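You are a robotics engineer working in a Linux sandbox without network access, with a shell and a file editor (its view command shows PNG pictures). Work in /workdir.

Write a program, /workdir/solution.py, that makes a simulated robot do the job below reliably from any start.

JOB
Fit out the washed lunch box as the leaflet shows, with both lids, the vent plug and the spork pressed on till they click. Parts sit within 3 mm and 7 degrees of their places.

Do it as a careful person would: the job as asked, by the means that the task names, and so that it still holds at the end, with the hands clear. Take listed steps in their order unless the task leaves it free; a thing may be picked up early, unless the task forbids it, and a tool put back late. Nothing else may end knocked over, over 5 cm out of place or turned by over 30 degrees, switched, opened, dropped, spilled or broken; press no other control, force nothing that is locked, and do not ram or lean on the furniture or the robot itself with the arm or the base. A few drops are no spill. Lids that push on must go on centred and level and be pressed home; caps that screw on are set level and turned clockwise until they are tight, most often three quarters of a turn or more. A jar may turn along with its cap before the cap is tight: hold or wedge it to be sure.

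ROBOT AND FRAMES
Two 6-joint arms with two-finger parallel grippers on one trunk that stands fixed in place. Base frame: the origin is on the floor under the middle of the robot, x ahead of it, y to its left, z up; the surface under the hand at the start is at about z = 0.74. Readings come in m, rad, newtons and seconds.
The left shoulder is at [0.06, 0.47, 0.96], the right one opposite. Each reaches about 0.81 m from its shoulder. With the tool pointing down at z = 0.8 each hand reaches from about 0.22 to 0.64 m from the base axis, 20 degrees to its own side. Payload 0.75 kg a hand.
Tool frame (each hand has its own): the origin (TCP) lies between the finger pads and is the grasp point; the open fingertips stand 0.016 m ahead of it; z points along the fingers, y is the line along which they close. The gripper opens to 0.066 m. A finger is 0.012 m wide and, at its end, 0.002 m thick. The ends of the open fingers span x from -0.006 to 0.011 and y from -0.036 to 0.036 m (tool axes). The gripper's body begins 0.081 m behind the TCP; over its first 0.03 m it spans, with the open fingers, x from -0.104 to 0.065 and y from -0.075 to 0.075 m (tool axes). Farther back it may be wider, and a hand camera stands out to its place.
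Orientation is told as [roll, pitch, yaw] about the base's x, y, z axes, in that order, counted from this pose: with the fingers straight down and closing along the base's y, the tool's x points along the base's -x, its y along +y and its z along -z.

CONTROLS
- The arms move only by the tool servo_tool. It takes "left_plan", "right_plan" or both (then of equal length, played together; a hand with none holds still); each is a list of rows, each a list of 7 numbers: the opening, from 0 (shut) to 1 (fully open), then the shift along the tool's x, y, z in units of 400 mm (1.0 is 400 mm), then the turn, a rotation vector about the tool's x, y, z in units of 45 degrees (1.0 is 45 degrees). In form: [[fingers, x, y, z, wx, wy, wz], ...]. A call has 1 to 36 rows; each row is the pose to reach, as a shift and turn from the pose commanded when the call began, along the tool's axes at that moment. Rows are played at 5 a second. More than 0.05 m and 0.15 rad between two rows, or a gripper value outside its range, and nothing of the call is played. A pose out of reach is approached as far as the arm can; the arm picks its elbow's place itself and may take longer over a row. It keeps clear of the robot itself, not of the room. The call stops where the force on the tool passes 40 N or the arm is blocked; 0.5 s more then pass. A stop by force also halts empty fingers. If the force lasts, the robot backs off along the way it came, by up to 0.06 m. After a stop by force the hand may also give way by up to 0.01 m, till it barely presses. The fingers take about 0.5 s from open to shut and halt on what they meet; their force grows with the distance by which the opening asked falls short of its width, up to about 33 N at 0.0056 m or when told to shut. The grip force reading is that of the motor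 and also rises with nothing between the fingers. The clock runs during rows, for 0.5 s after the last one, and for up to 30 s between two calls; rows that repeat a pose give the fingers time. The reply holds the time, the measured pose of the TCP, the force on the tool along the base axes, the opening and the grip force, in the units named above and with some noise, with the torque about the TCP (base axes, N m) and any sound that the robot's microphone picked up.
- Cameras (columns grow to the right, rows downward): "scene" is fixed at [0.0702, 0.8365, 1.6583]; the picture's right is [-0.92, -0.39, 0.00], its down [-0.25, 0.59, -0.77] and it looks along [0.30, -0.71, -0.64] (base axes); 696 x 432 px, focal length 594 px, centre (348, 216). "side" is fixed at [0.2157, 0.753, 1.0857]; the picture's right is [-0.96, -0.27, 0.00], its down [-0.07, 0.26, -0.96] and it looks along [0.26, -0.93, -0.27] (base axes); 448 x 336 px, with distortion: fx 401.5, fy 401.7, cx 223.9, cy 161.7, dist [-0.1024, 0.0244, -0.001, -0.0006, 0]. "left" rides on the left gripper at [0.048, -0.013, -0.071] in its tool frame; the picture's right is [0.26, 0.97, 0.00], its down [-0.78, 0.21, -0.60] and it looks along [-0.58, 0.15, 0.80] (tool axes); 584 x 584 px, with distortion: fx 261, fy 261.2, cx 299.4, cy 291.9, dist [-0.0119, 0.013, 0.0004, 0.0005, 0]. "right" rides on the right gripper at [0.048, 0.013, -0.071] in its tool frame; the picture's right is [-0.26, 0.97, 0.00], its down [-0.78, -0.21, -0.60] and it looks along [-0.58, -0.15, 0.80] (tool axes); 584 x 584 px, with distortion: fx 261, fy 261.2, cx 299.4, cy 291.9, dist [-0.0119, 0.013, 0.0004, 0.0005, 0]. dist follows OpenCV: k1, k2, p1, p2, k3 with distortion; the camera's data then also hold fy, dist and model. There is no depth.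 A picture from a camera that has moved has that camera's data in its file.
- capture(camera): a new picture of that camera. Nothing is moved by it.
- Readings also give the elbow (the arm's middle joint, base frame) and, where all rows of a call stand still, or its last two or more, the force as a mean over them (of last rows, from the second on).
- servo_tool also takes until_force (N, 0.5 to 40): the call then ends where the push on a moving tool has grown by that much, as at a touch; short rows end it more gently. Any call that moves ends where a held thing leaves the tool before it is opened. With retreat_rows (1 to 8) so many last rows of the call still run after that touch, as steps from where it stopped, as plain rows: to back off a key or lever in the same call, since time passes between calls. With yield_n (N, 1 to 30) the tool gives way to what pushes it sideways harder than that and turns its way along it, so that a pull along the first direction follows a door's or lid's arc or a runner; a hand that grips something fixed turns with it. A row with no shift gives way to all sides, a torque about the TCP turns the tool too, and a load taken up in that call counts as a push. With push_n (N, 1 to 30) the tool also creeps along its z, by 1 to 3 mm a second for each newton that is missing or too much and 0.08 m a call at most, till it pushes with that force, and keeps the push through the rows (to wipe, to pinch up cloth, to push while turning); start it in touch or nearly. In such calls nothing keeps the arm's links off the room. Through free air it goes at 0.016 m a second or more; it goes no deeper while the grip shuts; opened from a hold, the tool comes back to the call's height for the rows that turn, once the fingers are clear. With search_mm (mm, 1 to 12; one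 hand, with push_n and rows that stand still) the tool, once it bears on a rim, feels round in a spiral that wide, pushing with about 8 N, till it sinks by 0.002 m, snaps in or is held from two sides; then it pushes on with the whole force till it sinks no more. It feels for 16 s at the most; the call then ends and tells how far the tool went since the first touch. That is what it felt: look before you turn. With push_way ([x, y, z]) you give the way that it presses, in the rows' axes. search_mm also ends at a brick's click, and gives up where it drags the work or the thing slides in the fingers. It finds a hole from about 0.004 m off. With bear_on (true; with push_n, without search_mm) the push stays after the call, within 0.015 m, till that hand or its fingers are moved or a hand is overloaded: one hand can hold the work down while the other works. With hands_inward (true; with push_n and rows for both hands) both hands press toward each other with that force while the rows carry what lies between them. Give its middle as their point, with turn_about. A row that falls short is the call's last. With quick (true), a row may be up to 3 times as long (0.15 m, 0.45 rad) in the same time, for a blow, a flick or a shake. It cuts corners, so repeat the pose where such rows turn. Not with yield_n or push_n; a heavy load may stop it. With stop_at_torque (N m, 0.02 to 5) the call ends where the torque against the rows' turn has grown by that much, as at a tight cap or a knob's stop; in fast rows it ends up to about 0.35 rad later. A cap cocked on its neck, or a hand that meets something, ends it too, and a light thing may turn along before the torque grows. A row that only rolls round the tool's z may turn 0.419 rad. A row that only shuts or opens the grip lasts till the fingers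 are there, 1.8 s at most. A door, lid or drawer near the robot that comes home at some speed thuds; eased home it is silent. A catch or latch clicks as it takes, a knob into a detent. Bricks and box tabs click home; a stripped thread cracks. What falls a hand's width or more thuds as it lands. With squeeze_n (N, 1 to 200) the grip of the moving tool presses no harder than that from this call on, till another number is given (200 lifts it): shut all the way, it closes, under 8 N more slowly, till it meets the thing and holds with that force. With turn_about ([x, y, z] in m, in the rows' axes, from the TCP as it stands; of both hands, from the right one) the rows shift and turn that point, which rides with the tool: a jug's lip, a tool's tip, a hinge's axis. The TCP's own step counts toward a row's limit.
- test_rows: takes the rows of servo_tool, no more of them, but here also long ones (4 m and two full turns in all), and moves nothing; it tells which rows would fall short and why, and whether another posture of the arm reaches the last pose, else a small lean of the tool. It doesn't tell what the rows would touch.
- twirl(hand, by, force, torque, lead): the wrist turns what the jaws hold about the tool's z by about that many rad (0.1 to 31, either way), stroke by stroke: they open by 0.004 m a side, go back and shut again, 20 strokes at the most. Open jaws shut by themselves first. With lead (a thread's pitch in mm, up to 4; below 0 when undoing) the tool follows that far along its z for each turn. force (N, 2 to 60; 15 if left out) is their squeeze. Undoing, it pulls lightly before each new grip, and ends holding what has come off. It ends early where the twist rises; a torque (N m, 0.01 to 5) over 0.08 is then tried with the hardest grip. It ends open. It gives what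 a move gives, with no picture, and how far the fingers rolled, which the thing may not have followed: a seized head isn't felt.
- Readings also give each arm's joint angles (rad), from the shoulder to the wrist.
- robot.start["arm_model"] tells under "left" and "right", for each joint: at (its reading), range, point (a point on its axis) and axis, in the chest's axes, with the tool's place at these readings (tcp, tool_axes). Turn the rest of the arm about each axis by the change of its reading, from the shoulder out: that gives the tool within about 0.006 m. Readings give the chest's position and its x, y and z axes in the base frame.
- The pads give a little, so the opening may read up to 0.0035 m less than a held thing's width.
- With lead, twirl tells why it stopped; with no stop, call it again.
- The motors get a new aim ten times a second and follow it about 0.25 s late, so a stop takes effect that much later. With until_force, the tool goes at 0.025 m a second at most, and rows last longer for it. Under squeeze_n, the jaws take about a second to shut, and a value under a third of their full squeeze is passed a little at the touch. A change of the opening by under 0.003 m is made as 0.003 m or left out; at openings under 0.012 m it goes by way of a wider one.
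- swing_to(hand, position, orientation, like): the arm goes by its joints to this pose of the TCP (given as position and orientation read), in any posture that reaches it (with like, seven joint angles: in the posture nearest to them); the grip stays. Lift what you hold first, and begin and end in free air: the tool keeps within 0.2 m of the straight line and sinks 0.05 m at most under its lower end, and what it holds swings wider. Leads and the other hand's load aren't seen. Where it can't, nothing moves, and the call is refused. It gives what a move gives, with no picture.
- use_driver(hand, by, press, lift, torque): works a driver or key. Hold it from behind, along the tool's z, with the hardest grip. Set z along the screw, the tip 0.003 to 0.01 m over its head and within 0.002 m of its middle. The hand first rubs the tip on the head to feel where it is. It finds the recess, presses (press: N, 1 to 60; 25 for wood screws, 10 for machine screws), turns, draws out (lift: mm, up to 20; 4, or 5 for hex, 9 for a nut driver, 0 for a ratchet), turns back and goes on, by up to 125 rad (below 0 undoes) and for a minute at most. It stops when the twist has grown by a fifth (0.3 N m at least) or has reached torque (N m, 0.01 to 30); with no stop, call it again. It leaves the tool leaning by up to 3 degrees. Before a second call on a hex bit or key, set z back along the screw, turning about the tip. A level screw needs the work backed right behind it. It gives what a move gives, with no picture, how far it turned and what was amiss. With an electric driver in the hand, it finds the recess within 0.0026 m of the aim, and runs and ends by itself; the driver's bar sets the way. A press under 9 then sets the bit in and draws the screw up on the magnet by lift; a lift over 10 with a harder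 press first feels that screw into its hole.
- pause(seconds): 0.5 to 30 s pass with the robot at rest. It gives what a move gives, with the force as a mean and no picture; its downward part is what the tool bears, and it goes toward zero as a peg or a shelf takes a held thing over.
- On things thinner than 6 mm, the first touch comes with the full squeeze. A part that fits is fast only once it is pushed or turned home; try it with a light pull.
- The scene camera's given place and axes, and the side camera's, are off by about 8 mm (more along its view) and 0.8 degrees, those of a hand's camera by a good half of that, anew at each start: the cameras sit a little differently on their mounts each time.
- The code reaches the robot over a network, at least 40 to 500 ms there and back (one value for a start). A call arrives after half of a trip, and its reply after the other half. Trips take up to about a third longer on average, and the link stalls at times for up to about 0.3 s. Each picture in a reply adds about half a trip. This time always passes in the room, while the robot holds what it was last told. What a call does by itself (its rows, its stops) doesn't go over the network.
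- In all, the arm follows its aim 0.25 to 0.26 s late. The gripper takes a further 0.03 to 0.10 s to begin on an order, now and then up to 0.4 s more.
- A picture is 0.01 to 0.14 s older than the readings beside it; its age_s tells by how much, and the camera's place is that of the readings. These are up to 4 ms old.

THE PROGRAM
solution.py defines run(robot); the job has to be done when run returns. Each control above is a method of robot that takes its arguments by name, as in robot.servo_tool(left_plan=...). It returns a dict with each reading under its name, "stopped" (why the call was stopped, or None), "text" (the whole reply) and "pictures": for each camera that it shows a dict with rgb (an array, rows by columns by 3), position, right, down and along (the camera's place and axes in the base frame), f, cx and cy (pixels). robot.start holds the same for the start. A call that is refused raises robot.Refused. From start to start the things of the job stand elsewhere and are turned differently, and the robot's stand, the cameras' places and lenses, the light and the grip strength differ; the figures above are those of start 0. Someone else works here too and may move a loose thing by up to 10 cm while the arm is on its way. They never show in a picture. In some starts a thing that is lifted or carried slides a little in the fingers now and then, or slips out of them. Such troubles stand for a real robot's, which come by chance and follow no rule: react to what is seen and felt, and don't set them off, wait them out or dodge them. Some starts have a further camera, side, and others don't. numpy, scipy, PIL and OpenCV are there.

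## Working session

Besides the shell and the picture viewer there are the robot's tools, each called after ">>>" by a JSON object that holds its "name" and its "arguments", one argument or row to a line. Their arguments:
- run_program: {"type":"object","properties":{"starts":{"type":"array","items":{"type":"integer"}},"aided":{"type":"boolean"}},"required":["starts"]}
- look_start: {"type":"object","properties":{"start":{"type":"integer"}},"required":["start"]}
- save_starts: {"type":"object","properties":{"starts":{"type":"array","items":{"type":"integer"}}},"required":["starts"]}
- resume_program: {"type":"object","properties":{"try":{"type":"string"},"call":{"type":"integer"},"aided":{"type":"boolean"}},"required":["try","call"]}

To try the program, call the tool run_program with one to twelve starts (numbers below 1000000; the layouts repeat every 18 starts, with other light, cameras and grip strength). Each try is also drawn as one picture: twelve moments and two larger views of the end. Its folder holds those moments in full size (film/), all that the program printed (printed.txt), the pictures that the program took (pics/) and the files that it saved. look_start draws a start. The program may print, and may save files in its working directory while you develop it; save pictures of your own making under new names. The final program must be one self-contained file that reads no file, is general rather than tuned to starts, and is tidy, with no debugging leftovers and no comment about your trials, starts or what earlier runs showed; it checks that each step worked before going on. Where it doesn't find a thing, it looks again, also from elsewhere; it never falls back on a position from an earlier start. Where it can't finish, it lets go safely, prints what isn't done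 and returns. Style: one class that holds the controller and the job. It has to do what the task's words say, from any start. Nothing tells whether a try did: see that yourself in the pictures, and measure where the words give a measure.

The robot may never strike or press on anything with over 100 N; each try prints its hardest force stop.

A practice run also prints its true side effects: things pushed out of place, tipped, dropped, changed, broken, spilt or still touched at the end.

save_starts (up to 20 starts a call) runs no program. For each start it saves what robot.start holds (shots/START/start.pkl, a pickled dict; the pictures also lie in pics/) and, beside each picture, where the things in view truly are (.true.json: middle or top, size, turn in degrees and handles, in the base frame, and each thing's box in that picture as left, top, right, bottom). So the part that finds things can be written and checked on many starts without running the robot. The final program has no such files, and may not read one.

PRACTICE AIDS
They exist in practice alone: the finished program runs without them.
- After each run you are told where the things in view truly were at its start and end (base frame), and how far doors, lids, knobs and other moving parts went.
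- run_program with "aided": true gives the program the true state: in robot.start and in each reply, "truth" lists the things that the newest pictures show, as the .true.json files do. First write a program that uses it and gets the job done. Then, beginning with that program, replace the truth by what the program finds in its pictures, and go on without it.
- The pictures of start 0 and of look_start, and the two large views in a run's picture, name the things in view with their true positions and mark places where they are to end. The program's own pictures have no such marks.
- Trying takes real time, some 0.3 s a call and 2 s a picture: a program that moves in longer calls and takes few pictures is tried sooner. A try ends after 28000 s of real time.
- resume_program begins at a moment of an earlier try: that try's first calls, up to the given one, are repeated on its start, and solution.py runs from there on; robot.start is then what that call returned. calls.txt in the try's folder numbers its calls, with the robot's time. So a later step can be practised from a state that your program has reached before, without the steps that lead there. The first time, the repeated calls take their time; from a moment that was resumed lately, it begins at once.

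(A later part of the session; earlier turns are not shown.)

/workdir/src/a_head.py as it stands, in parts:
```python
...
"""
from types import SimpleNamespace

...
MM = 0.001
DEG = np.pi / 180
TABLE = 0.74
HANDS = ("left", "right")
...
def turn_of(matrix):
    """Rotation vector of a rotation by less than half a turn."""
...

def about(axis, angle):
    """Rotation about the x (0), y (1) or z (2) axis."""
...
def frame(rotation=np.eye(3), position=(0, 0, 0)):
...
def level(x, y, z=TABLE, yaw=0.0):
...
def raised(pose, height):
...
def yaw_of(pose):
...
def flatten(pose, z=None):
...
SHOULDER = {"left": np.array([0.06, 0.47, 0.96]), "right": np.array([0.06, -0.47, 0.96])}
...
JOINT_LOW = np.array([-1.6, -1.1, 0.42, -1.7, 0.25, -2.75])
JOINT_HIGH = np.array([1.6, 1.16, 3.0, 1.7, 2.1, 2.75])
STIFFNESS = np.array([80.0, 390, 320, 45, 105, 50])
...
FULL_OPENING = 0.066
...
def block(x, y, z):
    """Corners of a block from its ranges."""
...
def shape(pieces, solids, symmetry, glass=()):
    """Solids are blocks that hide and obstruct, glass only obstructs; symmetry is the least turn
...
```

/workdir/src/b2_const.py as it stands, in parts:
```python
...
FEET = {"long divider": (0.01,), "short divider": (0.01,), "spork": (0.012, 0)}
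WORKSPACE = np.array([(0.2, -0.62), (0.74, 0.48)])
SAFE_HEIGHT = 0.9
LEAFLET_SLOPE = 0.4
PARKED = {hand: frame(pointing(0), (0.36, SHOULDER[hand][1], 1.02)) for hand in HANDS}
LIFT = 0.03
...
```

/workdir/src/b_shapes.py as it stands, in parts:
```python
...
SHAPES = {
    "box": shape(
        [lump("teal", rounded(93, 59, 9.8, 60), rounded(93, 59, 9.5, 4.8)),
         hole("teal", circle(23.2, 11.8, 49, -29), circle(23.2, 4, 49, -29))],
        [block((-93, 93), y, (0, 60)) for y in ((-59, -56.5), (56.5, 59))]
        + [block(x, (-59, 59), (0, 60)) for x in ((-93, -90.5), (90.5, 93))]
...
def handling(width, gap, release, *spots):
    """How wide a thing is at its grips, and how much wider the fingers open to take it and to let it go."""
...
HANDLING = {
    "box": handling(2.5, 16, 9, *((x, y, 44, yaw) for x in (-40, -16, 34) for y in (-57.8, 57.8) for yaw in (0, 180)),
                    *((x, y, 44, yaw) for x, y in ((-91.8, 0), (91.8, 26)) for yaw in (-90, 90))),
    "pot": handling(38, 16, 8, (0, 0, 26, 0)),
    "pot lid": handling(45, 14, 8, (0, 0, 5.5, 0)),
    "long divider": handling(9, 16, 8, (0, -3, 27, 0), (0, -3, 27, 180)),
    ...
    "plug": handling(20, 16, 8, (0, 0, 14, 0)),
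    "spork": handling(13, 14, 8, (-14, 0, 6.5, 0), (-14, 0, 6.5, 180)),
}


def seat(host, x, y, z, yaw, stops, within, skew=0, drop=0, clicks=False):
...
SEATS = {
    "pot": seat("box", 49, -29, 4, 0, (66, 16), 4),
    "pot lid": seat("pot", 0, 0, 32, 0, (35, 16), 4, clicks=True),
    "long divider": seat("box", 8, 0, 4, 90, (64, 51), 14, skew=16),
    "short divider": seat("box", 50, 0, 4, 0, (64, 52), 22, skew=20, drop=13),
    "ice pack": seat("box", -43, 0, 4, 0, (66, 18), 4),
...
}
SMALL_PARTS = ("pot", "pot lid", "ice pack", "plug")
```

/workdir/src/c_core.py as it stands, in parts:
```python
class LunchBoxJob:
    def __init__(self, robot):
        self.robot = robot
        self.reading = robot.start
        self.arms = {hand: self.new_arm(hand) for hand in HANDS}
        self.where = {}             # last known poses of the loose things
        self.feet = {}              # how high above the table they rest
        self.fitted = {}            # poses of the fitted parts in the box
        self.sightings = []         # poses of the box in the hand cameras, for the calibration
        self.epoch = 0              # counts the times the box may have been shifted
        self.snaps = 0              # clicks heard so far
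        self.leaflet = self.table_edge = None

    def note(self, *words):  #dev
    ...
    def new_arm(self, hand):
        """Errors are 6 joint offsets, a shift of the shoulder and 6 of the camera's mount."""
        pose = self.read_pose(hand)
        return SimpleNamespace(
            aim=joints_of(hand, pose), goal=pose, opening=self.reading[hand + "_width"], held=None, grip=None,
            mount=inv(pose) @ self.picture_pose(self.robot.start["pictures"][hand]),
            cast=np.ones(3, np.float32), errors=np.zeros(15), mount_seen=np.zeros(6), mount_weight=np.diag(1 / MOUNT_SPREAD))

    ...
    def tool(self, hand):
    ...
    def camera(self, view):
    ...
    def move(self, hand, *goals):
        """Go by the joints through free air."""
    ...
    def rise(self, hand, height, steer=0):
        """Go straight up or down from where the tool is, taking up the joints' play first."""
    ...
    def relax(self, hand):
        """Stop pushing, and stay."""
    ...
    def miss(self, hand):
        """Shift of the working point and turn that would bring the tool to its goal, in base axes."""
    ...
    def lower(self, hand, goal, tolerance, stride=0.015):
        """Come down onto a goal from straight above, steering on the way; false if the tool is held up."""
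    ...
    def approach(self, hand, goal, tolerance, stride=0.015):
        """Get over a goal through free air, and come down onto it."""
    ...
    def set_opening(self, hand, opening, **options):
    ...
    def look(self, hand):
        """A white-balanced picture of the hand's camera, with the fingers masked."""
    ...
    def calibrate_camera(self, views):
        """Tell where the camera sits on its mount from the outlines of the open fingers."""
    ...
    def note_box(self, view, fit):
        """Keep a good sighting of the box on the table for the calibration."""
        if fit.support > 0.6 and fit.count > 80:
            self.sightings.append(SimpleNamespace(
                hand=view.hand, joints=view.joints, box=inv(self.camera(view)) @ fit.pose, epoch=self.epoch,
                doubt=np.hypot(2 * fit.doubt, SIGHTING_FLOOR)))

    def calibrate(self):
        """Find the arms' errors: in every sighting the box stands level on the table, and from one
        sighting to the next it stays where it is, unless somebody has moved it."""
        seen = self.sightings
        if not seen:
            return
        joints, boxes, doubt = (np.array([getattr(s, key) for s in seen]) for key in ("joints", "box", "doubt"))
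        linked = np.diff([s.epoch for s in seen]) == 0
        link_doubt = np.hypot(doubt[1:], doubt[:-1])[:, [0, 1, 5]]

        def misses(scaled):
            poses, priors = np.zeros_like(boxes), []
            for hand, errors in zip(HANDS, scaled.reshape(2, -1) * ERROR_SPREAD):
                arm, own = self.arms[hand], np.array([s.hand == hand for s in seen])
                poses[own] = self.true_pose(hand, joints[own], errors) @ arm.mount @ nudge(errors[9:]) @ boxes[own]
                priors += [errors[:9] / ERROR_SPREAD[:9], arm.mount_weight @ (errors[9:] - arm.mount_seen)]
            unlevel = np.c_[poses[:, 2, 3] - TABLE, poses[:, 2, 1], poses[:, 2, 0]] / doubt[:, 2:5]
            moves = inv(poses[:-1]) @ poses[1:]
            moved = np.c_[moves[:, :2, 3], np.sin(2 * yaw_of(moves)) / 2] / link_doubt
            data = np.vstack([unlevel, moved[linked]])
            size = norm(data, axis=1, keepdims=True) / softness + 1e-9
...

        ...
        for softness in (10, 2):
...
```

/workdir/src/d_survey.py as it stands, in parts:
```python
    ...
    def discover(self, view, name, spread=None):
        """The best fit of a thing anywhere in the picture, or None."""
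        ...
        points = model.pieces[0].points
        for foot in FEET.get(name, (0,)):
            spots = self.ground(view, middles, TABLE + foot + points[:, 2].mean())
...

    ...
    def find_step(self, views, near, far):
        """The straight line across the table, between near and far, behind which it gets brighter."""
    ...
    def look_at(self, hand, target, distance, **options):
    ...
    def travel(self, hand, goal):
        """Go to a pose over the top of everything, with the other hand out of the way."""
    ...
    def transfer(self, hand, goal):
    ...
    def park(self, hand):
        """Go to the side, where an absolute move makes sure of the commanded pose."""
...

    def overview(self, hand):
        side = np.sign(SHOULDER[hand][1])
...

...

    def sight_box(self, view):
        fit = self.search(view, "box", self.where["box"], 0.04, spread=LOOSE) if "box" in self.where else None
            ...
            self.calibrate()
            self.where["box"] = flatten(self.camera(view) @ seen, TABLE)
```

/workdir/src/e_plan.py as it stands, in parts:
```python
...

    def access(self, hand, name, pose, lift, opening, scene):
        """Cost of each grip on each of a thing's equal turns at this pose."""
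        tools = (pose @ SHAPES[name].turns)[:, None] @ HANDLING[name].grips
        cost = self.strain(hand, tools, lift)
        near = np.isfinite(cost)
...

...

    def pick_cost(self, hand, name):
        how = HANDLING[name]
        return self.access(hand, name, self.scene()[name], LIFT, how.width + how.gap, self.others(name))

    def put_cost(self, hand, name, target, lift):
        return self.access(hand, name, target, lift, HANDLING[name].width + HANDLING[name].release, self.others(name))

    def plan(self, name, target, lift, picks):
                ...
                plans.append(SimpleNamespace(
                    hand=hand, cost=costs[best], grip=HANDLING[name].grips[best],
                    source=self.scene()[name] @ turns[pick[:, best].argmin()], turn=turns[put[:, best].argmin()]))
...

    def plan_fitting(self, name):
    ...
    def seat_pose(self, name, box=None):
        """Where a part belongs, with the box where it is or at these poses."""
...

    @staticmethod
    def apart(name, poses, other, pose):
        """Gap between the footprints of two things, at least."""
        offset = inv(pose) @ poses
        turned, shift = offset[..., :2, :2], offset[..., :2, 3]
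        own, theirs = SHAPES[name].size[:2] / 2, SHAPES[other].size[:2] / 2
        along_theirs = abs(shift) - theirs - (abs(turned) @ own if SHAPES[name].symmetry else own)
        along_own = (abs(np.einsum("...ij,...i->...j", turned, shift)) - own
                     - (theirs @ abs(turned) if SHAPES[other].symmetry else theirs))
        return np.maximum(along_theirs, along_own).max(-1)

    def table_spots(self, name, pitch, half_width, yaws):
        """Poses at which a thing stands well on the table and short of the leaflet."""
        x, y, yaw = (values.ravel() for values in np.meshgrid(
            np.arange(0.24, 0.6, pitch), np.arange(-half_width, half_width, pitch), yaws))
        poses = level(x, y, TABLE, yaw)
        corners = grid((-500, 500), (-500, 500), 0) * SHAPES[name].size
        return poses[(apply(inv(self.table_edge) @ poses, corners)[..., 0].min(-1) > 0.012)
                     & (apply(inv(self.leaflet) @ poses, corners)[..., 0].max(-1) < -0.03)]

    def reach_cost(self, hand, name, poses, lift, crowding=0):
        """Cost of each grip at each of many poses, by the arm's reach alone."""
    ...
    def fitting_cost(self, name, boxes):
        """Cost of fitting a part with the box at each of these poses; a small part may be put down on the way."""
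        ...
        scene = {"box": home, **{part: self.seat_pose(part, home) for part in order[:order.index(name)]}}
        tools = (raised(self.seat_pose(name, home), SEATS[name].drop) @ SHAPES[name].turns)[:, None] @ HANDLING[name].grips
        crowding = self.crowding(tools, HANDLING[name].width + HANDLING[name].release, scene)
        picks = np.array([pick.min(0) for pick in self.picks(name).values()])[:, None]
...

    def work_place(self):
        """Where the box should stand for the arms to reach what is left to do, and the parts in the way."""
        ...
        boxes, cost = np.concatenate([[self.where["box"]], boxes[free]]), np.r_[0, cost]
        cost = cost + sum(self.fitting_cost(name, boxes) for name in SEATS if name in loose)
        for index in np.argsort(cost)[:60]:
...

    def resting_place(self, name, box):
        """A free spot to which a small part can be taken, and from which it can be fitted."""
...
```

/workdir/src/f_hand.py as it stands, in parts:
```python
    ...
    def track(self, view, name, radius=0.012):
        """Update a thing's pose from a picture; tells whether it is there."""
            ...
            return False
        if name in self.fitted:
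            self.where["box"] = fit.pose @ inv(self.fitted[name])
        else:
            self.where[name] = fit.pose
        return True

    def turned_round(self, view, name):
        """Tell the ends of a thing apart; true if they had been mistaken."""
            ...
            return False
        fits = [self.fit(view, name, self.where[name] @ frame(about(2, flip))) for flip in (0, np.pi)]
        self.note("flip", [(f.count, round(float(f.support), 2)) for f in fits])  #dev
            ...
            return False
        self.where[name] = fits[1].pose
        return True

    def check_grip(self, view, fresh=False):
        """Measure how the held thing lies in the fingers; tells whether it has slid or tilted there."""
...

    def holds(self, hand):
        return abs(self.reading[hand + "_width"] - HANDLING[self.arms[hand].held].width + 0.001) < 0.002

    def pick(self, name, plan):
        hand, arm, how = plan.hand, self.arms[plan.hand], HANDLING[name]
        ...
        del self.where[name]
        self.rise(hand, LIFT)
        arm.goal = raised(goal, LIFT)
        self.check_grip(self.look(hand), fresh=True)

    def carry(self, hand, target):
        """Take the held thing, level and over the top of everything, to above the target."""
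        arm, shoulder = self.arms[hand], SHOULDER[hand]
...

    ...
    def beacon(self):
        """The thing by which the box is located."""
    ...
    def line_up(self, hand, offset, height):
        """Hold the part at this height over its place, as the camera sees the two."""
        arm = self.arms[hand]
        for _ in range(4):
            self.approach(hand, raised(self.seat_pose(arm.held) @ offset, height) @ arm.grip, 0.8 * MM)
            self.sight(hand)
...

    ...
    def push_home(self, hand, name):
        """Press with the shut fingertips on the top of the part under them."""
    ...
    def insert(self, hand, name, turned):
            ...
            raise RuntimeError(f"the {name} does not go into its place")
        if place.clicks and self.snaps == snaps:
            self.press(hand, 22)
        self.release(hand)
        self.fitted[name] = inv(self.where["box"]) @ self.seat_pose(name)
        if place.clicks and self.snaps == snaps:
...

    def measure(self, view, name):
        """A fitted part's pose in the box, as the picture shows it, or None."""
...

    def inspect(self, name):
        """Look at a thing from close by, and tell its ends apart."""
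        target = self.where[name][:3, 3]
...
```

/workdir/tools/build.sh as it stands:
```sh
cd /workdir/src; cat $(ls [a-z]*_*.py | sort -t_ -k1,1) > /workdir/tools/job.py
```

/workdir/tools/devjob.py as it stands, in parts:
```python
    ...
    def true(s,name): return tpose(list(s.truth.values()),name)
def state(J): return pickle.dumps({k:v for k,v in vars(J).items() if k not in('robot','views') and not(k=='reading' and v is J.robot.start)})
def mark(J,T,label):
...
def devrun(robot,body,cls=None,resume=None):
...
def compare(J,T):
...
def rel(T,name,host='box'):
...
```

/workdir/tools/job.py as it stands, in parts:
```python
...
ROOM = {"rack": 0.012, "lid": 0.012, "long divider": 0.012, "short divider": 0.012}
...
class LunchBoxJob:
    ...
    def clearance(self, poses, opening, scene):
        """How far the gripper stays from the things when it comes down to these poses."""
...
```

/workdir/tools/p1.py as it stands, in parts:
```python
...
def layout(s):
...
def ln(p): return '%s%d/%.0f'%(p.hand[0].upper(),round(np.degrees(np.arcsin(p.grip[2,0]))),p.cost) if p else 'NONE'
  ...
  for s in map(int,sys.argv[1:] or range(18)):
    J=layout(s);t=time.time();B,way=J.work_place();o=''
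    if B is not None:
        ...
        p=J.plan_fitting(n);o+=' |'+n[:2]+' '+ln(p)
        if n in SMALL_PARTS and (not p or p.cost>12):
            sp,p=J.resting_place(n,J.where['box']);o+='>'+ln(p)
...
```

```bash
cd /workdir; python - <<'E'
import re
def sub(p,a,b):
    s=open(p).read();assert a in s,(p,a);open(p,'w').write(s.replace(a,b))
sub('src/a_head.py','JOINT_HIGH = np.array([1.6, 1.16,','JOINT_HIGH = np.array([1.6, 1.195,')
sub('src/b_shapes.py','''    "spork": handling(13, 14, 8, (-14, 0, 6.5, 0), (-14, 0, 6.5, 180)),
}
''','''    "spork": handling(13, 14, 8, (-14, 0, 6.5, 0), (-14, 0, 6.5, 180)),
}
TAB = handling(30, 18, 14, (0, 0, 43, 90))      # a divider by the ends of its tab, to tow the rack
''')
sub('src/b_shapes.py','''SMALL_PARTS =''','''DIVIDERS = ("long divider", "short divider")
SMALL_PARTS =''')
sub('src/c_core.py','''        self.epoch = 0              # counts the times the box may have been shifted
''','')
sub('src/c_core.py','''fit.pose, epoch=self.epoch,
''','''fit.pose,
''')
sub('src/c_core.py','''        linked = np.diff([s.epoch for s in seen]) == 0
''','')
sub('src/c_core.py','moved[linked]','moved')
sub('src/c_core.py','''        self.leaflet = self.table_edge = None
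''','''        self.clicked = set()        # parts that were heard to click home
        self.leaflet = self.table_edge = self.rack_home = None
''')
sub('src/c_core.py','held=None, grip=None,','held=None, grip=None, choice=None,')

# survey
s=open('src/d_survey.py').read()
a=s.index('    def overview(self, hand):');b=s.index('    def sight_box(self, view):')
s=s[:a]+'''    def free_hands(self):
        return [hand for hand in HANDS if not self.arms[hand].held]

    def overview(self, hand, roll=0, lean=15):
        """Pictures of the hand's half of the table."""
        side = np.sign(SHOULDER[hand][1])
        for x, y, own_roll in ((0.35, 0.32, 30), (0.54, 0.3, 15), (0.54, 0.06, 30), (0.35, 0.06, 45)):
            yield self.look_at(hand, (x, side * y, TABLE), 0.36, roll=side * (own_roll + roll) * DEG, lean=lean * DEG)

    def sweep(self, spot=None):
        """Pictures of a spot, and then of the whole table from ever other sides."""
        hands = self.free_hands()
        if spot is not None:
            hands.sort(key=lambda hand: norm(spot - SHOULDER[hand]))
            for roll in (0, 100, -100):
                yield self.look_at(hands[0], spot, 0.3, roll=roll * DEG)
        for roll, lean in ((0, 15), (-120, 0), (100, 30)):
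            for hand in hands:
                yield from self.overview(hand, roll, lean)

    def survey(self):
        """Calibrate both arms on the box, and find everything on the table."""
        views = []
        for hand in HANDS:
            self.park(hand)
            self.set_opening(hand, FULL_OPENING)
        for hand in HANDS[::-1]:
            views += self.overview(hand)
            self.calibrate_camera(views[-4:])
        for view in views:
            self.sight_box(view)
        if "box" not in self.where and not any(self.sight_box(view) for view in self.sweep()):
            raise RuntimeError("the box is not to be found")
        close = []
        for hand in HANDS:
            for roll, lean, distance in CALIBRATION_VIEWS:
                close.append(self.look_at(hand, self.where["box"][:3, 3] + (0, 0, 0.03), distance,
                                          roll=roll * DEG, lean=lean * DEG))
                self.sight_box(close[-1])
        self.table_edge = self.find_step(views + close, 0.1, 0.34)
        self.leaflet = self.find_step(views + close, 0.56, 0.82)
        for name in (*SEATS, "rack"):
            fits = [fit for fit in (self.discover(view, name) for view in views) if fit]
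            if fits:
                self.record(name, max(fits, key=lambda fit: fit.count * fit.support).pose)
        for name in SEATS:
            if name not in self.where:
                self.locate(name)

    def record(self, name, pose):
        """Note where a thing was found; a fitted one tells where the box is."""
        if name in self.fitted:
            self.where["box"] = pose @ inv(self.fitted[name])
        else:
            self.where[name] = pose
            self.feet[name] = min(FEET.get(name, (0,)), key=lambda z: abs(TABLE + z - pose[2, 3]))

'''+s[b:]
s=s.replace('''            self.where["box"] = flatten(self.camera(view) @ seen, TABLE)
''','''            self.where["box"] = flatten(self.camera(view) @ seen, TABLE)
        return fit is not None

    def inspect(self, name):
        """Look at a thing from close by, and tell its ends apart."""
        target = self.scene()[name][:3, 3]
        hand = min(self.free_hands(), key=lambda hand: norm(target - SHOULDER[hand]))
        view = self.look_at(hand, target + (0, 0, 0.02), 0.1 + 0.55 * max(SHAPES[name].size.max(), 0.09))
        if not self.track(view, name, 0.03):
            return False
        self.turned_round(view, name)
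        return True

    def locate(self, name):
        """Make sure where a thing is; search for it if it is not where it was last seen."""
        last = self.scene().get(name)
        if last is not None and self.inspect(name):
            return
        for view in self.sweep(None if last is None else last[:3, 3]):
            fit = self.discover(view, name)
            if fit:
                self.record(name, fit.pose)
                if self.inspect(name):
                    return
        raise RuntimeError(f"the {name} is not to be found")
''')
s=s.replace('for foot in FEET.get(name, (0,)):','for foot in (self.fitted[name][2, 3],) if name in self.fitted else FEET.get(name, (0,)):')
open('src/d_survey.py','w').write(s)
sub('src/b2_const.py','SAFE_HEIGHT = 0.9','''CALIBRATION_VIEWS = ((0, 10, 0.2), (-80, 20, 0.2), (-140, 10, 0.24), (140, 25, 0.24), (70, 10, 0.2), (0, 35, 0.22))
SAFE_HEIGHT = 0.9''')

# planning
sub('src/e_plan.py','''    def access(self, hand, name, pose, lift, opening, scene):
        """Cost of each grip on each of a thing's equal turns at this pose."""
        tools = (pose @ SHAPES[name].turns)[:, None] @ HANDLING[name].grips
''','''    def access(self, hand, tools, lift, opening, scene):
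        """Cost of coming down to these tool poses."""
''')
sub('src/e_plan.py','''    def pick_cost(self, hand, name):
        how = HANDLING[name]
        return self.access(hand, name, self.scene()[name], LIFT, how.width + how.gap, self.others(name))

    def put_cost(self, hand, name, target, lift):
        return self.access(hand, name, target, lift, HANDLING[name].width + HANDLING[name].release, self.others(name))
''','''    @staticmethod
    def grips_at(name, pose):
        """Tool poses of each grip on each of a thing's equal turns."""
        return (pose @ SHAPES[name].turns)[:, None] @ HANDLING[name].grips

    def holder(self, name):
        return next((hand for hand in HANDS if self.arms[hand].held == name), None)

    def pick_cost(self, hand, name):
        arm, how, tools = self.arms[hand], HANDLING[name], self.grips_at(name, self.scene()[name])
        if not arm.held and not self.holder(name):
            return self.access(hand, tools, LIFT, how.width + how.gap, self.others(name))
        cost = np.full(tools.shape[:2], np.inf)
        if arm.held == name:
            cost[0, arm.choice] = 0
        return cost

    def put_cost(self, hand, name, target, lift):
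        how = HANDLING[name]
        return self.access(hand, self.grips_at(name, target), lift, how.width + how.release, self.others(name))
''')
sub('src/e_plan.py','hand=hand, cost=costs[best], grip=','hand=hand, cost=costs[best], choice=best, grip=')
sub('src/e_plan.py','''        tools = (raised(self.seat_pose(name, home), SEATS[name].drop) @ SHAPES[name].turns)[:, None] @ HANDLING[name].grips
''','''        tools = self.grips_at(name, raised(self.seat_pose(name, home), SEATS[name].drop))
''')
sub('src/e_plan.py','for name in SEATS if name in loose)','for name in SEATS if name not in self.fitted)')
open('src/e_plan.py','a').write('''
    def rack_cost(self, shift):
        """Cost of taking the dividers out of the rack if it were shifted so."""
        racked = {name: shift @ self.where[name] for name in DIVIDERS if name in self.where}
        scene, cost = {**self.scene(), **racked, "rack": shift @ self.where["rack"]}, 0
        for name, pose in racked.items():
            how, others = HANDLING[name], {other: scene[other] for other in scene if other != name}
            cost += min(40, *(self.access(hand, self.grips_at(name, pose), LIFT, how.width + how.gap, others).min()
                              for hand in HANDS))
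        return cost

    def plan_towing(self):
        """How to draw the rack a little nearer by one of its dividers, or None if that gains nothing."""
        plans, still = [], self.rack_cost(np.eye(4))
        around = {name: pose for name, pose in self.where.items() if name not in (*DIVIDERS, "rack")}
        name = min((name for name in DIVIDERS if name in self.where), key=lambda name: self.where[name][0, 3])
        pose = self.where[name]
        tools = ((pose @ level(0, 0, 0, np.array([0, np.pi])))[:, None] @ TAB.grips).reshape(-1, 4, 4)
        picks = {hand: self.access(hand, tools, LIFT, TAB.width + TAB.gap, self.others(name)) for hand in self.free_hands()}
        for way, yaw in np.mgrid[-40:41:10, -21:22:7].reshape(2, -1).T * (MM, DEG):
            shift = pose @ level(0, way, 0, yaw) @ inv(pose)
            rack = shift @ self.where["rack"]
            offset = inv(self.rack_home) @ rack
            if (norm(offset[:2, 3]) > 0.042 or abs(yaw_of(offset)) > 22 * DEG or rack[0, 3] > self.where["rack"][0, 3]
                    or any(self.apart("rack", rack, other, place) < 0.008 for other, place in around.items())):
                continue
            gain = still - self.rack_cost(shift) - 20 * abs(way) - 2 * abs(yaw)
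            for hand, pick in picks.items() if gain > 3 else ():
                costs = pick + self.access(hand, shift @ tools, LIFT, TAB.width + TAB.release, around)
                plans.append(SimpleNamespace(hand=hand, name=name, grip=inv(pose) @ tools[costs.argmin()],
                                             way=way, yaw=yaw, cost=0.2 * costs.min() - gain))
        return min((plan for plan in plans if plan.cost < 0), key=lambda plan: plan.cost, default=None)
''')

s=open('src/f_hand.py').read()
s=s[:s.index('\n    def inspect(self, name):')]
s=s.replace('''        if name in self.fitted:
            self.where["box"] = fit.pose @ inv(self.fitted[name])
        else:
            self.where[name] = fit.pose
        return True
''','''        self.record(name, fit.pose)
        return True
''')
s=s.replace("self.fit(view, name, self.where[name] @ frame(about(2, flip)))","self.fit(view, name, self.scene()[name] @ frame(about(2, flip)))")
s=s.replace("        self.where[name] = fits[1].pose\n","        self.record(name, fits[1].pose)\n")
a=s.index('    def pick(self, name, plan):');b=s.index('    def carry(')
s=s[:a]+'''    def straddle(self, hand, name, grip, opening):
        """Bring the open fingers down on both sides of a thing; returns the tool's goal."""
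        goal = self.where[name] @ grip
        self.travel(hand, raised(goal, SAFE_HEIGHT - goal[2, 3]))
        self.set_opening(hand, opening)
        self.move(hand, raised(goal, LIFT))
        view = self.look(hand)
        if not self.track(view, name) or self.turned_round(view, name):
            raise RuntimeError(f"the {name} does not lie as expected")
        goal = self.where[name] @ grip
        self.approach(hand, raised(goal, LIFT - 0.012), 2 * MM)
        if not self.lower(hand, goal, 1 * MM):
            raise RuntimeError(f"the fingers do not get down beside the {name}")
        self.relax(hand)
        return goal

    def pick(self, name, plan):
        hand, arm, how = plan.hand, self.arms[plan.hand], HANDLING[name]
        self.where[name] = plan.source
        goal = self.straddle(hand, name, plan.grip, how.width + how.gap)
        along = (inv(goal) @ self.tool(hand))[:3, 3] * (1, 0, 1)
        width = self.set_opening(hand, 0)
        tilt = turn_of((inv(goal) @ self.tool(hand))[:3, :3])[1]
        self.note("closed", width / MM, np.r_[along], tilt / DEG, self.reading[hand + "_gripper_force"])  #dev
        if abs(width - how.width + MM) > 2 * MM:
            raise RuntimeError(f"the fingers did not close on the {name}")
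        arm.held, arm.choice, arm.grip = name, plan.choice, plan.grip @ frame(about(1, tilt), along)
        del self.where[name]
        self.rise(hand, LIFT)
        arm.goal = raised(goal, LIFT)
        self.check_grip(self.look(hand), fresh=True)

'''+s[b:]
s=s.replace('''    def holds(self, hand):
        return abs(self.reading[hand + "_width"] - HANDLING[self.arms[hand].held].width + 0.001) < 0.002
''','''    def holds(self, hand):
        return abs(self.reading[hand + "_width"] - HANDLING[self.arms[hand].held].width + MM) < 2 * MM
''')
s=s.replace('''        if place.clicks and self.snaps == snaps:
            self.push_home(hand, name)
        self.note("snaps", self.snaps - snaps)  #dev
''','''        if self.snaps > snaps:
            self.clicked.add(name)
        self.note("snaps", self.snaps - snaps)  #dev
''')
s=s.replace('''        arm = self.arms[hand]
        self.set_opening(hand, 0)
        top =''','''        arm, snaps = self.arms[hand], self.snaps
        self.set_opening(hand, 0)
        top =''')
s=s.replace('''        self.rise(hand, LIFT)
        arm.goal = raised(goal, LIFT)

    def insert''','''        self.rise(hand, LIFT)
        arm.goal = raised(goal, LIFT)
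        if self.snaps > snaps:
            self.clicked.add(name)

    def insert''')
s+='''
    def tow(self, plan):
        """Draw the rack along by a divider that stands between its pegs."""
        hand, arm = plan.hand, self.arms[plan.hand]
        self.straddle(hand, plan.name, plan.grip, TAB.width + TAB.gap)
        start = self.where[plan.name]
        width = self.set_opening(hand, 0, squeeze_n=12)
        self.note("tow", width / MM, plan.way / MM, plan.yaw / DEG)  #dev
        if abs(width - TAB.width) < 6 * MM:
            self.rise(hand, 0.005)
            for share in (0.25, 0.5, 0.75, 1):
                self.move(hand, start @ level(0, share * plan.way, 0.005, share * plan.yaw) @ plan.grip)
                self.note("  towed", self.miss(hand), self.reading[hand + "_wrist_force"])  #dev
            self.lower(hand, raised(arm.goal, -0.005), 4 * MM, 0.003)
            shift = flatten(self.tool(hand) @ inv(plan.grip), start[2, 3]) @ inv(start)
            self.where.update({name: shift @ self.where[name] for name in (*DIVIDERS, "rack") if name in self.where})
        self.relax(hand)
        self.set_opening(hand, TAB.width + TAB.release, squeeze_n=200)
        self.rise(hand, LIFT)
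        arm.goal = raised(arm.goal, LIFT)
'''
open('src/f_hand.py','w').write(s)

open('src/g_job.py','w').write('''
    # ------------------------------------------------------------ the job

    def bring_rack_in_reach(self):
        for _ in range(2):
            if "rack" not in self.where or self.rack_cost(np.eye(4)) < 5:
                return
            for name in ("rack", *DIVIDERS):
                if name in self.where:
                    self.locate(name)
            self.rack_home = self.where["rack"] if self.rack_home is None else self.rack_home
            plan = self.plan_towing()
            if not plan:
                return
            self.tow(plan)

    def put_aside(self, name, box):
        """Take a small part to a spot that is handy for fitting it, and clear of the box's place."""
        self.locate(name)
        spot, plan = self.resting_place(name, box)
        if not plan:
            raise RuntimeError(f"there is no way to move the {name}")
        self.shift(name, spot, plan)

    def arrange(self):
        """Bring the rack and the box to where the arms can work with them."""
        self.bring_rack_in_reach()
        place, in_the_way = self.work_place()
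        if place is None:
            return
        for name in in_the_way:
            self.put_aside(name, place)
        self.locate("box")
        plan = self.plan("box", place, LIFT, self.picks("box"))
        if not plan:
            raise RuntimeError("the box is out of reach")
        self.shift("box", place, plan)

    def prepare(self, name):
        """Plan how to fit a part, moving it or the box first where that is needed."""
        held = self.holder(name)
        if not held:
            self.locate(name)
        plan = self.plan_fitting(name)
        if name in SMALL_PARTS and not held and (not plan or plan.cost > 6):
            self.put_aside(name, self.where["box"])
            plan = self.plan_fitting(name)
        if not plan:
            self.arrange()
            plan = self.plan_fitting(name)
        if not plan:
            raise RuntimeError(f"the {name} is out of reach")
        return plan

    def fit_part(self, name):
        place = SEATS[name]
        if name not in self.fitted:
            plan = self.prepare(name)
            self.note("=====", name, plan.hand, plan.cost, np.degrees(np.arcsin(plan.grip[2, 0])))  #dev
            if not self.holder(name):
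                self.pick(name, plan)
            self.insert(plan.hand, name, plan.turn)
            self.measure(self.look(plan.hand), name)
            for _ in range(2):
                if place.clicks and name not in self.clicked:
                    self.push_home(plan.hand, name)
                    self.measure(self.look(plan.hand), name)
        if place.clicks and name not in self.clicked:
            raise RuntimeError(f"the {name} has not clicked")

    def recover(self):
        """After a setback, free the hands that hold nothing properly, go up, and look for the box."""
        for hand, arm in self.arms.items():
            if arm.held and not self.holds(hand):
                name, arm.held = arm.held, None
                self.record(name, flatten(self.tool(hand) @ inv(arm.grip), TABLE))
            if not arm.held:
                self.set_opening(hand, min(self.reading[hand + "_width"] + 0.01, FULL_OPENING))
            if self.tool(hand)[2, 3] < SAFE_HEIGHT - 0.04:
                self.rise(hand, 0.04)
                arm.goal = self.tool(hand)
        self.locate(self.beacon())

    def persist(self, step, *arguments):
        for attempt in range(5):
            try:
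                if attempt:
                    self.recover()
                return step(*arguments)
            except (RuntimeError, self.robot.Refused) as setback:
                print(f"Setback: {setback}")
                if "is not to be found" in str(setback): raise  #dev
        raise RuntimeError("too many setbacks")

    def run(self):
        try:
            self.survey()
            self.stage("survey")  #dev
            self.persist(self.arrange)
            self.stage("arrange")  #dev
            for name in SEATS:
                self.persist(self.fit_part, name)
                self.stage(name)  #dev
            print("The lunch box is fitted out.")
        except (RuntimeError, self.robot.Refused) as trouble:
            print(f"Given up, {trouble}. Not done:", ", ".join(name for name in SEATS if name not in self.fitted))
        for hand in HANDS:
            self.transfer(hand, PARKED[hand])
''')
E
sh tools/build.sh; cd tools; python - <<'E'
s=open('p1.py').read()
s=s.replace("J=layout(s);t=time.time();B,way=J.work_place();o=''","""J=layout(s);t=time.time();o='';J.rack_home=J.where['rack'];c=J.rack_cost(np.eye(4))
    if c>5:
        p=J.plan_towing();o+='rack %.0f '%c
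        if p:
            P=J.where[p.name];S=P@level(0,p.way,0,p.yaw)@inv(P);o+='tow %s %d %d >%.0f '%(ln(p),p.way/MM,p.yaw/DEG,J.rack_cost(S))
            for n in (*DIVIDERS,'rack'): J.where[n]=S@J.where[n]
    B,way=J.work_place()""").replace("p.cost>12","p.cost>6")
open('p1.py','w').write(s)
E
(python p1.py 0 1 2 3 4 5 6 7 8 > /tmp/a.txt 2>&1 & python p1.py 9 10 11 12 13 14 15 16 17 > /tmp/b.txt 2>&1; wait); cat /tmp/a.txt /tmp/b.txt
```

```text
0  [pot lid L0/0] box L-15/1 (0.32 0.03 90) |po L0/1 |po L0/0 |lo L15/3 |sh L-10/3 |ic L0/1 |li R-5/0 |pl R-5/0 |sp R5/1 4s
1 rack 42 tow L-10/-39 -40 14 >1  [ice pack L0/5] box R0/1 (0.34 0.01 90) |po R-20/2 |po L0/0 |lo L-10/2 |sh L0/2 |ic L-5/2 |li R-5/0 |pl L-10/0 |sp R-5/1 2s
2 rack 44 tow L35/-39 -40 14 >3  [pot R0/0] [plug L0/0] box R-15/1 (0.38 0.01 -150) |po R0/1 |po R0/0 |lo L-20/9 |sh L20/5 |ic L-5/2 |li R-10/0 |pl L-15/1 |sp R15/3 3s
3  box R10/2 (0.37 0.03 29) |po L-10/1 |po L-30/7>L-30/8>L-5/1 |lo L0/0 |sh L0/2 |ic L0/1 |li R-10/1 |pl R-45/8>R-45/10>L0/0 |sp R0/1 3s
4  box R-5/0 (0.34 0.04 0) |po L-5/1 |po L-5/1 |lo L-5/1 |sh L0/2 |ic L0/1 |li R20/3 |pl L-5/1 |sp R0/1 4s
5  [plug L-5/0] box R0/0 (0.37 0.01 0) |po L-15/1 |po R-10/1 |lo L0/1 |sh L5/4 |ic L0/1 |li R10/1 |pl L0/0 |sp R0/1 2s
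6  [pot lid L0/0] box R5/1 (0.31 0.01 90) |po R15/1 |po L0/0 |lo L-5/1 |sh L0/2 |ic L0/1 |li R0/0 |pl R0/0 |sp R0/1 1s
7 rack 6 tow L-25/-3 -40 14 >1  box R0/0 (0.37 -0.02 180) |po L0/1 |po NONE>NONE |lo L-20/3 |sh L-15/3 |ic L-15/3 |li R0/0 |pl L-15/1 |sp R-10/2 3s
8 rack 80 tow L-25/-74 -30 21 >4  [plug L0/0] box R0/0 (0.38 0.04 -150) |po L0/1 |po R-5/1 |lo NONE |sh L20/5 |ic L0/1 |li R-15/1 |pl L-10/0 |sp R-25/4 3s
9  [pot L0/0] [plug L0/0] box R0/0 (0.31 0.01 90) |po L0/1 |po L0/0 |lo L-10/2 |sh L0/2 |ic L0/1 |li R0/1 |pl L0/0 |sp R0/1 4s
10 rack 8 tow L-10/-6 -40 7 >1  [pot lid L0/0] [plug L-10/1] box R0/0 (0.37 0.00 -150) |po L0/1 |po L0/0 |lo L-10/1 |sh L0/3 |ic L-5/2 |li R-5/0 |pl L-15/1 |sp R-15/2 3s
11  [pot lid L0/0] box R0/0 (0.31 0.03 90) |po R-20/2 |po L0/0 |lo L-20/10 |sh L-15/4 |ic L0/1 |li R-5/0 |pl R0/0 |sp R0/1 3s
12  box R0/0 (0.31 0.01 90) |po L30/5 |po L0/0 |lo L-5/1 |sh L0/2 |ic L0/1 |li R0/1 |pl R0/0 |sp R0/1 1s
13  [ice pack R0/0] box R0/1 (0.31 0.04 90) |po R20/2 |po L-30/8>L-35/7>L-5/1 |lo L0/0 |sh L0/2 |ic R0/1 |li R-10/0 |pl R0/0 |sp R5/1 1s
14  box R-5/0 (0.34 0.03 90) |po L-5/1 |po L0/0 |lo L-20/6 |sh L-15/3 |ic L0/1 |li R-5/0 |pl R0/0 |sp R5/1 3s
15  box R0/0 (0.34 -0.03 180) |po L0/1 |po L0/0 |lo L-5/0 |sh L0/2 |ic L10/3 |li R0/0 |pl R-30/3 |sp R0/1 3s
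16  [pot lid L0/0] box R0/0 (0.38 0.00 -164) |po L0/1 |po L0/0 |lo L-20/7 |sh L-15/3 |ic L-10/2 |li R-10/0 |pl R-5/0 |sp R-20/3 2s
17  [pot lid L0/0] box R-5/0 (0.34 0.03 90) |po L-25/5 |po L0/0 |lo L15/4 |sh L0/2 |ic L0/1 |li R-15/1 |pl R-5/0 |sp R5/1 3s
```

```bash
cd /workdir; python - <<'E'
def sub(p,a,b):
    s=open(p).read();assert a in s,(p,a);open(p,'w').write(s.replace(a,b))
s=open('src/e_plan.py').read()
a=s.index('    def work_place(self):');b=s.index('    def resting_place(')
s=s[:a]+'''    def rehearse(self, box, in_the_way):
        """Cost of the rest of the job with the box at this pose, with all obstacles and joint limits."""
        future, cost = copy(self), 0
        future.where = {name: pose for name, pose in {**self.where, "box": box}.items() if name not in in_the_way}
        future.fitted = dict(self.fitted)
        for name in (name for name in SEATS if name not in self.fitted):
            place, seat = SEATS[name], future.seat_pose(name)
            puts = np.array([future.put_cost(hand, name, raised(seat, place.drop), place.stops[0] - place.drop).min(0)
                             for hand in HANDS])
            picks = 0 * puts if name in in_the_way else np.array([pick.min(0) for pick in future.picks(name).values()])
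            detour = 4 + picks.min() + puts.min() if name in SMALL_PARTS else np.inf
            cost += min(np.nanmin(picks + puts), detour, 60)
            future.fitted[name] = inv(box) @ seat
            future.where.pop(name, None)
        return cost

    def work_place(self):
        """Where the box should stand for the arms to reach what is left to do, and the parts in the way."""
        boxes = self.table_spots("box", 0.012, 0.13, np.arange(0, 360, 15) * DEG)
        boxes = np.concatenate([[self.where["box"]], boxes[boxes[:, 0, 3] < 0.5]])
        blocks = {name: self.apart("box", boxes, name, pose) < ROOM.get(name, 0.025)
                  for name, pose in self.where.items() if name != "box"}
        picks = self.picks("box")
        moving = 3 + sum(np.where(block, 4 if name in SMALL_PARTS else np.inf, 0) for name, block in blocks.items())
        moving[0] = 0
        free = np.flatnonzero(np.isfinite(moving))
        cost = moving[free] + sum(self.fitting_cost(name, boxes[free]) for name in SEATS if name not in self.fitted)
        cost[1:] += np.min([(pick.min(0) + self.reach_cost(hand, "box", boxes[free[1:]], LIFT)).min(1)
                            for hand, pick in picks.items()], 0) / 2
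        rehearsed = {}
        while len(rehearsed) < 30 and free[cost.argmin()] not in rehearsed:
            index = free[cost.argmin()]
            in_the_way = [name for name, block in blocks.items() if index and block[index]]
            plan = self.plan("box", boxes[index], LIFT, picks) if index else SimpleNamespace(cost=0)
            exact = moving[index] + plan.cost / 2 + self.rehearse(boxes[index], in_the_way) if plan else 500
            offsets = inv(boxes[index]) @ boxes[free]
            alike = (norm(offsets[:, :2, 3], axis=1) < 0.03) & (abs(yaw_of(offsets)) < 5 * DEG)
            cost[alike] = np.maximum(cost[alike], exact + 0.01 * (free[alike] != index))
            rehearsed[index] = exact, boxes[index] if index else None, in_the_way
        return min(rehearsed.values(), key=lambda entry: entry[0])[1:]

'''+s[b:]
s=s.replace('picks = 0 * puts if','picks = np.zeros_like(puts) if').replace('np.nanmin(picks + puts)','(picks + puts).min()')
open('src/e_plan.py','w').write(s)
sub('src/a_head.py','from types import','from copy import copy\nfrom types import')
E
sh tools/build.sh; cd tools; (python p1.py 0 1 2 3 4 5 6 7 8 > /tmp/a.txt 2>&1 & python p1.py 9 10 11 12 13 14 15 16 17 > /tmp/b.txt 2>&1; wait); cat /tmp/a.txt /tmp/b.txt
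```

```text
0  [pot lid L0/0] box L-15/1 (0.32 0.03 90) |po L0/1 |po L0/0 |lo L15/3 |sh L-10/3 |ic L0/1 |li R-5/0 |pl R-5/0 |sp R5/1 5s
1 rack 42 tow L-10/-39 -40 14 >1  [ice pack L0/5] box R0/1 (0.34 0.01 90) |po R-20/2 |po L0/0 |lo L-10/2 |sh L0/2 |ic L-5/2 |li R-5/0 |pl L-10/0 |sp R-5/1 3s
2 rack 44 tow L35/-39 -40 14 >3  [pot R0/0] [plug L0/0] box R-15/1 (0.38 0.01 -150) |po R0/1 |po R0/0 |lo L-20/9 |sh L20/5 |ic L-5/2 |li R-10/0 |pl L-15/1 |sp R15/3 4s
3  box R10/2 (0.37 0.03 29) |po L-10/1 |po L-30/7>L-30/8>L-5/1 |lo L0/0 |sh L0/2 |ic L0/1 |li R-10/1 |pl R-45/8>R-45/10>L0/0 |sp R0/1 4s
4  box R-5/0 (0.34 0.04 0) |po L-5/1 |po L-5/1 |lo L-5/1 |sh L0/2 |ic L0/1 |li R20/3 |pl L-5/1 |sp R0/1 7s
5  [pot L0/0] [plug L-5/0] box R0/0 (0.34 0.04 -90) |po L0/1 |po R0/0 |lo L-5/0 |sh L0/2 |ic L0/1 |li R-10/0 |pl L0/0 |sp R-5/1 3s
6  [pot lid L0/0] box R0/0 (0.31 0.03 -90) |po R15/1 |po L0/0 |lo L-5/0 |sh L0/2 |ic L0/1 |li R-5/0 |pl R-5/0 |sp R0/1 3s
7 rack 6 tow L-25/-3 -40 14 >1  [plug L0/0] box R0/0 (0.38 0.00 -150) |po L0/1 |po NONE>R-45/12>R-5/1 |lo L-20/3 |sh L-15/5 |ic L-5/2 |li R5/1 |pl L-15/1 |sp R-15/2 6s
8 rack 80 tow L-25/-74 -30 21 >4  [plug L0/0] box R0/0 (0.38 0.04 -150) |po L0/1 |po R-5/1 |lo NONE |sh L20/5 |ic L0/1 |li R-15/1 |pl L-10/0 |sp R-25/4 14s
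9  [pot L0/0] [plug L0/0] box R0/0 (0.31 0.03 -90) |po L0/1 |po L0/0 |lo L-10/2 |sh L0/2 |ic L0/1 |li R-5/0 |pl L0/0 |sp R0/1 5s
10 rack 8 tow L-10/-6 -40 7 >1  [pot lid L0/0] [plug R0/0] box R0/0 (0.37 0.01 -135) |po L0/1 |po L0/0 |lo L-10/1 |sh L0/3 |ic L0/1 |li R-10/1 |pl R-5/0 |sp R-15/2 5s
11  [pot lid L0/0] box R0/0 (0.31 0.03 90) |po R-20/2 |po L0/0 |lo L-20/10 |sh L-15/4 |ic L0/1 |li R-5/0 |pl R0/0 |sp R0/1 6s
12  box R0/0 (0.31 0.01 90) |po L30/5 |po L0/0 |lo L-5/1 |sh L0/2 |ic L0/1 |li R0/1 |pl R0/0 |sp R0/1 2s
13  [ice pack R0/0] box R0/1 (0.31 0.04 90) |po R20/2 |po L-30/8>L-35/7>L-5/1 |lo L0/0 |sh L0/2 |ic R0/1 |li R-10/0 |pl R0/0 |sp R5/1 2s
14  box R-5/0 (0.34 0.03 90) |po L-5/1 |po L0/0 |lo L-20/6 |sh L-15/3 |ic L0/1 |li R-5/0 |pl R0/0 |sp R5/1 4s
15  box R0/0 (0.35 -0.02 -164) |po L0/1 |po L0/0 |lo L-5/0 |sh L-5/3 |ic L-10/2 |li R0/0 |pl R-30/3 |sp R-5/1 5s
16  [pot lid L0/0] box R0/0 (0.38 0.00 -164) |po L0/1 |po L0/0 |lo L-20/7 |sh L-15/3 |ic L-10/2 |li R-10/0 |pl R-5/0 |sp R-20/3 3s
17  [pot lid L0/0] box R-5/0 (0.34 0.03 90) |po L-25/5 |po L0/0 |lo L15/4 |sh L0/2 |ic L0/1 |li R-15/1 |pl R-5/0 |sp R5/1 3s
```

```bash
cd /workdir/tools; python - <<'E'
from p1 import *
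J=layout(8);home=level(0,0);order=list(SEATS)
for name in ('long divider','short divider','ice pack','pot','pot lid','plug','spork'):
  scene={"box": home, **{part: J.seat_pose(part, home) for part in order[:order.index(name)]}}
  for drop in ((0,6,10) if 'long' in name else (SEATS[name].drop*1000,)):
    tools=J.grips_at(name,raised(J.seat_pose(name,home),drop*MM))
    g=J.clearance(tools,HANDLING[name].width+HANDLING[name].release,scene)*1000
    print(name,drop,g.max(0).round(0).astype(int))
E
```

```text
long divider 0 [-1  1  5  9 12 11  9  8  7  7  6  4  3  2  0 -2 -3 -3 -4 -7 -4 -4 -4 -2  0  2  3  4  5  6  7  8 10 10  6  8  5  2]
long divider 6 [ 1  4  8 11 13 12 10  9  8  7  6  5  4  3  3  2  2  0 -2 -4 -2  0  1  1  2  2  4  5  6  7  8  9 10 11 11  9  8  5]
long divider 10 [ 3  6 10 14 13 12 12 11 10 10  9  8  7  6  5  3  2  1  1  0  0  1  2  3  5  6  7  8  8  9 10 11 11 12 13  9 11  7]
short divider 13.000000000000002 [0 0 0 1 1 1 1 1 1 1 1 1 1 1 1 1 0 0 0]
ice pack 0.0 [-2 -2 -1 -1 -1 -1  1  2  2  3  2  2  1  1 -1 -1 -1 -1 -1]
pot 0.0 [ 0  0  0  4  5  8  5  3  3  3  3  3  4  4  2  1  0 -1  0]
pot lid 0.0 [1 1 5 5 8 7 5 5 4 5 4 4 4 5 6 6 0 0 0]
plug 0.0 [7 7 7 7 7 7 7 7 7 7 7 7 7 7 7 7 7 7 7]
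spork 0.0 [-1  0  1  1  2  2  2  3  3  4  3  3  2  2  2  1  1  1  1  1  1  1  1  2  2  2  3  3  4  3  3  2  2  2  1  1  1  0]
```

```bash
cd /workdir; sed -i 's/"long divider": seat("box", 8, 0, 4, 90, (64, 51), 14, skew=16),/"long divider": seat("box", 8, 0, 4, 90, (64, 51), 18, skew=16, drop=9),/' src/b_shapes.py; sh tools/build.sh; cat >> tools/devjob.py <<'E'
class DevJob(LunchBoxJob):
    def stage(s,label):
        T=s.robot
        if T.truth:
            if label=='survey': compare(s,T)
            elif label in SEATS:
                try: rel(T,label,'lid' if SEATS[label].host=='lid' else 'box')
                except Exception as e: print('no truth',e)
        mark(s,T,label)
def full(robot,resume=None,body=None):
    import contextlib
    def rest(J,T):
        if not resume: return J.run()
        J.survey=lambda:None
        if resume[2:]!=('arrange',): J.arrange0=J.arrange
        first=J.persist
        def persist(step,*a):
            if step.__name__=='arrange' and resume[2:]!=('arrange',): return
            if a and a[0] in J.fitted and (not SEATS[a[0]].clicks or a[0] in J.clicked): return
            return first(step,*a)
        J.persist=persist;J.run()
    with open('full.txt','w',buffering=1) as f, contextlib.redirect_stdout(f): devrun(robot,body or rest,DevJob,resume and resume[:2])
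    print(''.join(l for l in open('full.txt') if l.startswith(('Setback','Given','The lunch','Trace')))[-400:])
E
python - <<'E'
p='/workdir/tools/devjob.py';s=open(p).read()
s=s.replace("if k not in('robot','views') and","if k not in('robot','views') and not callable(v) and")
open(p,'w').write(s)
E
cat > solution.py <<'E'
import sys; sys.path.insert(0,'/workdir/tools')
from devjob import *
def run(robot): full(robot)
E
cd tools; python p1.py 2 8 11
```

```text
2 rack 44 tow L35/-39 -40 14 >3  [pot R0/0] [plug L0/0] box R-15/1 (0.38 0.01 -150) |po R0/1 |po R0/0 |lo L-30/5 |sh L20/5 |ic L-5/2 |li R-10/0 |pl L-15/1 |sp R15/3 4s
8 rack 80 tow L-25/-74 -30 21 >4  [plug L0/0] box R0/0 (0.38 0.04 -150) |po L0/1 |po R-5/1 |lo L-30/6 |sh L20/5 |ic L0/1 |li R-15/1 |pl L-10/0 |sp R-25/4 5s
11  [pot lid L0/0] box R0/0 (0.31 0.03 90) |po R-20/2 |po L0/0 |lo L25/7 |sh L-15/4 |ic L0/1 |li R-5/0 |pl R0/0 |sp R0/1 5s
```

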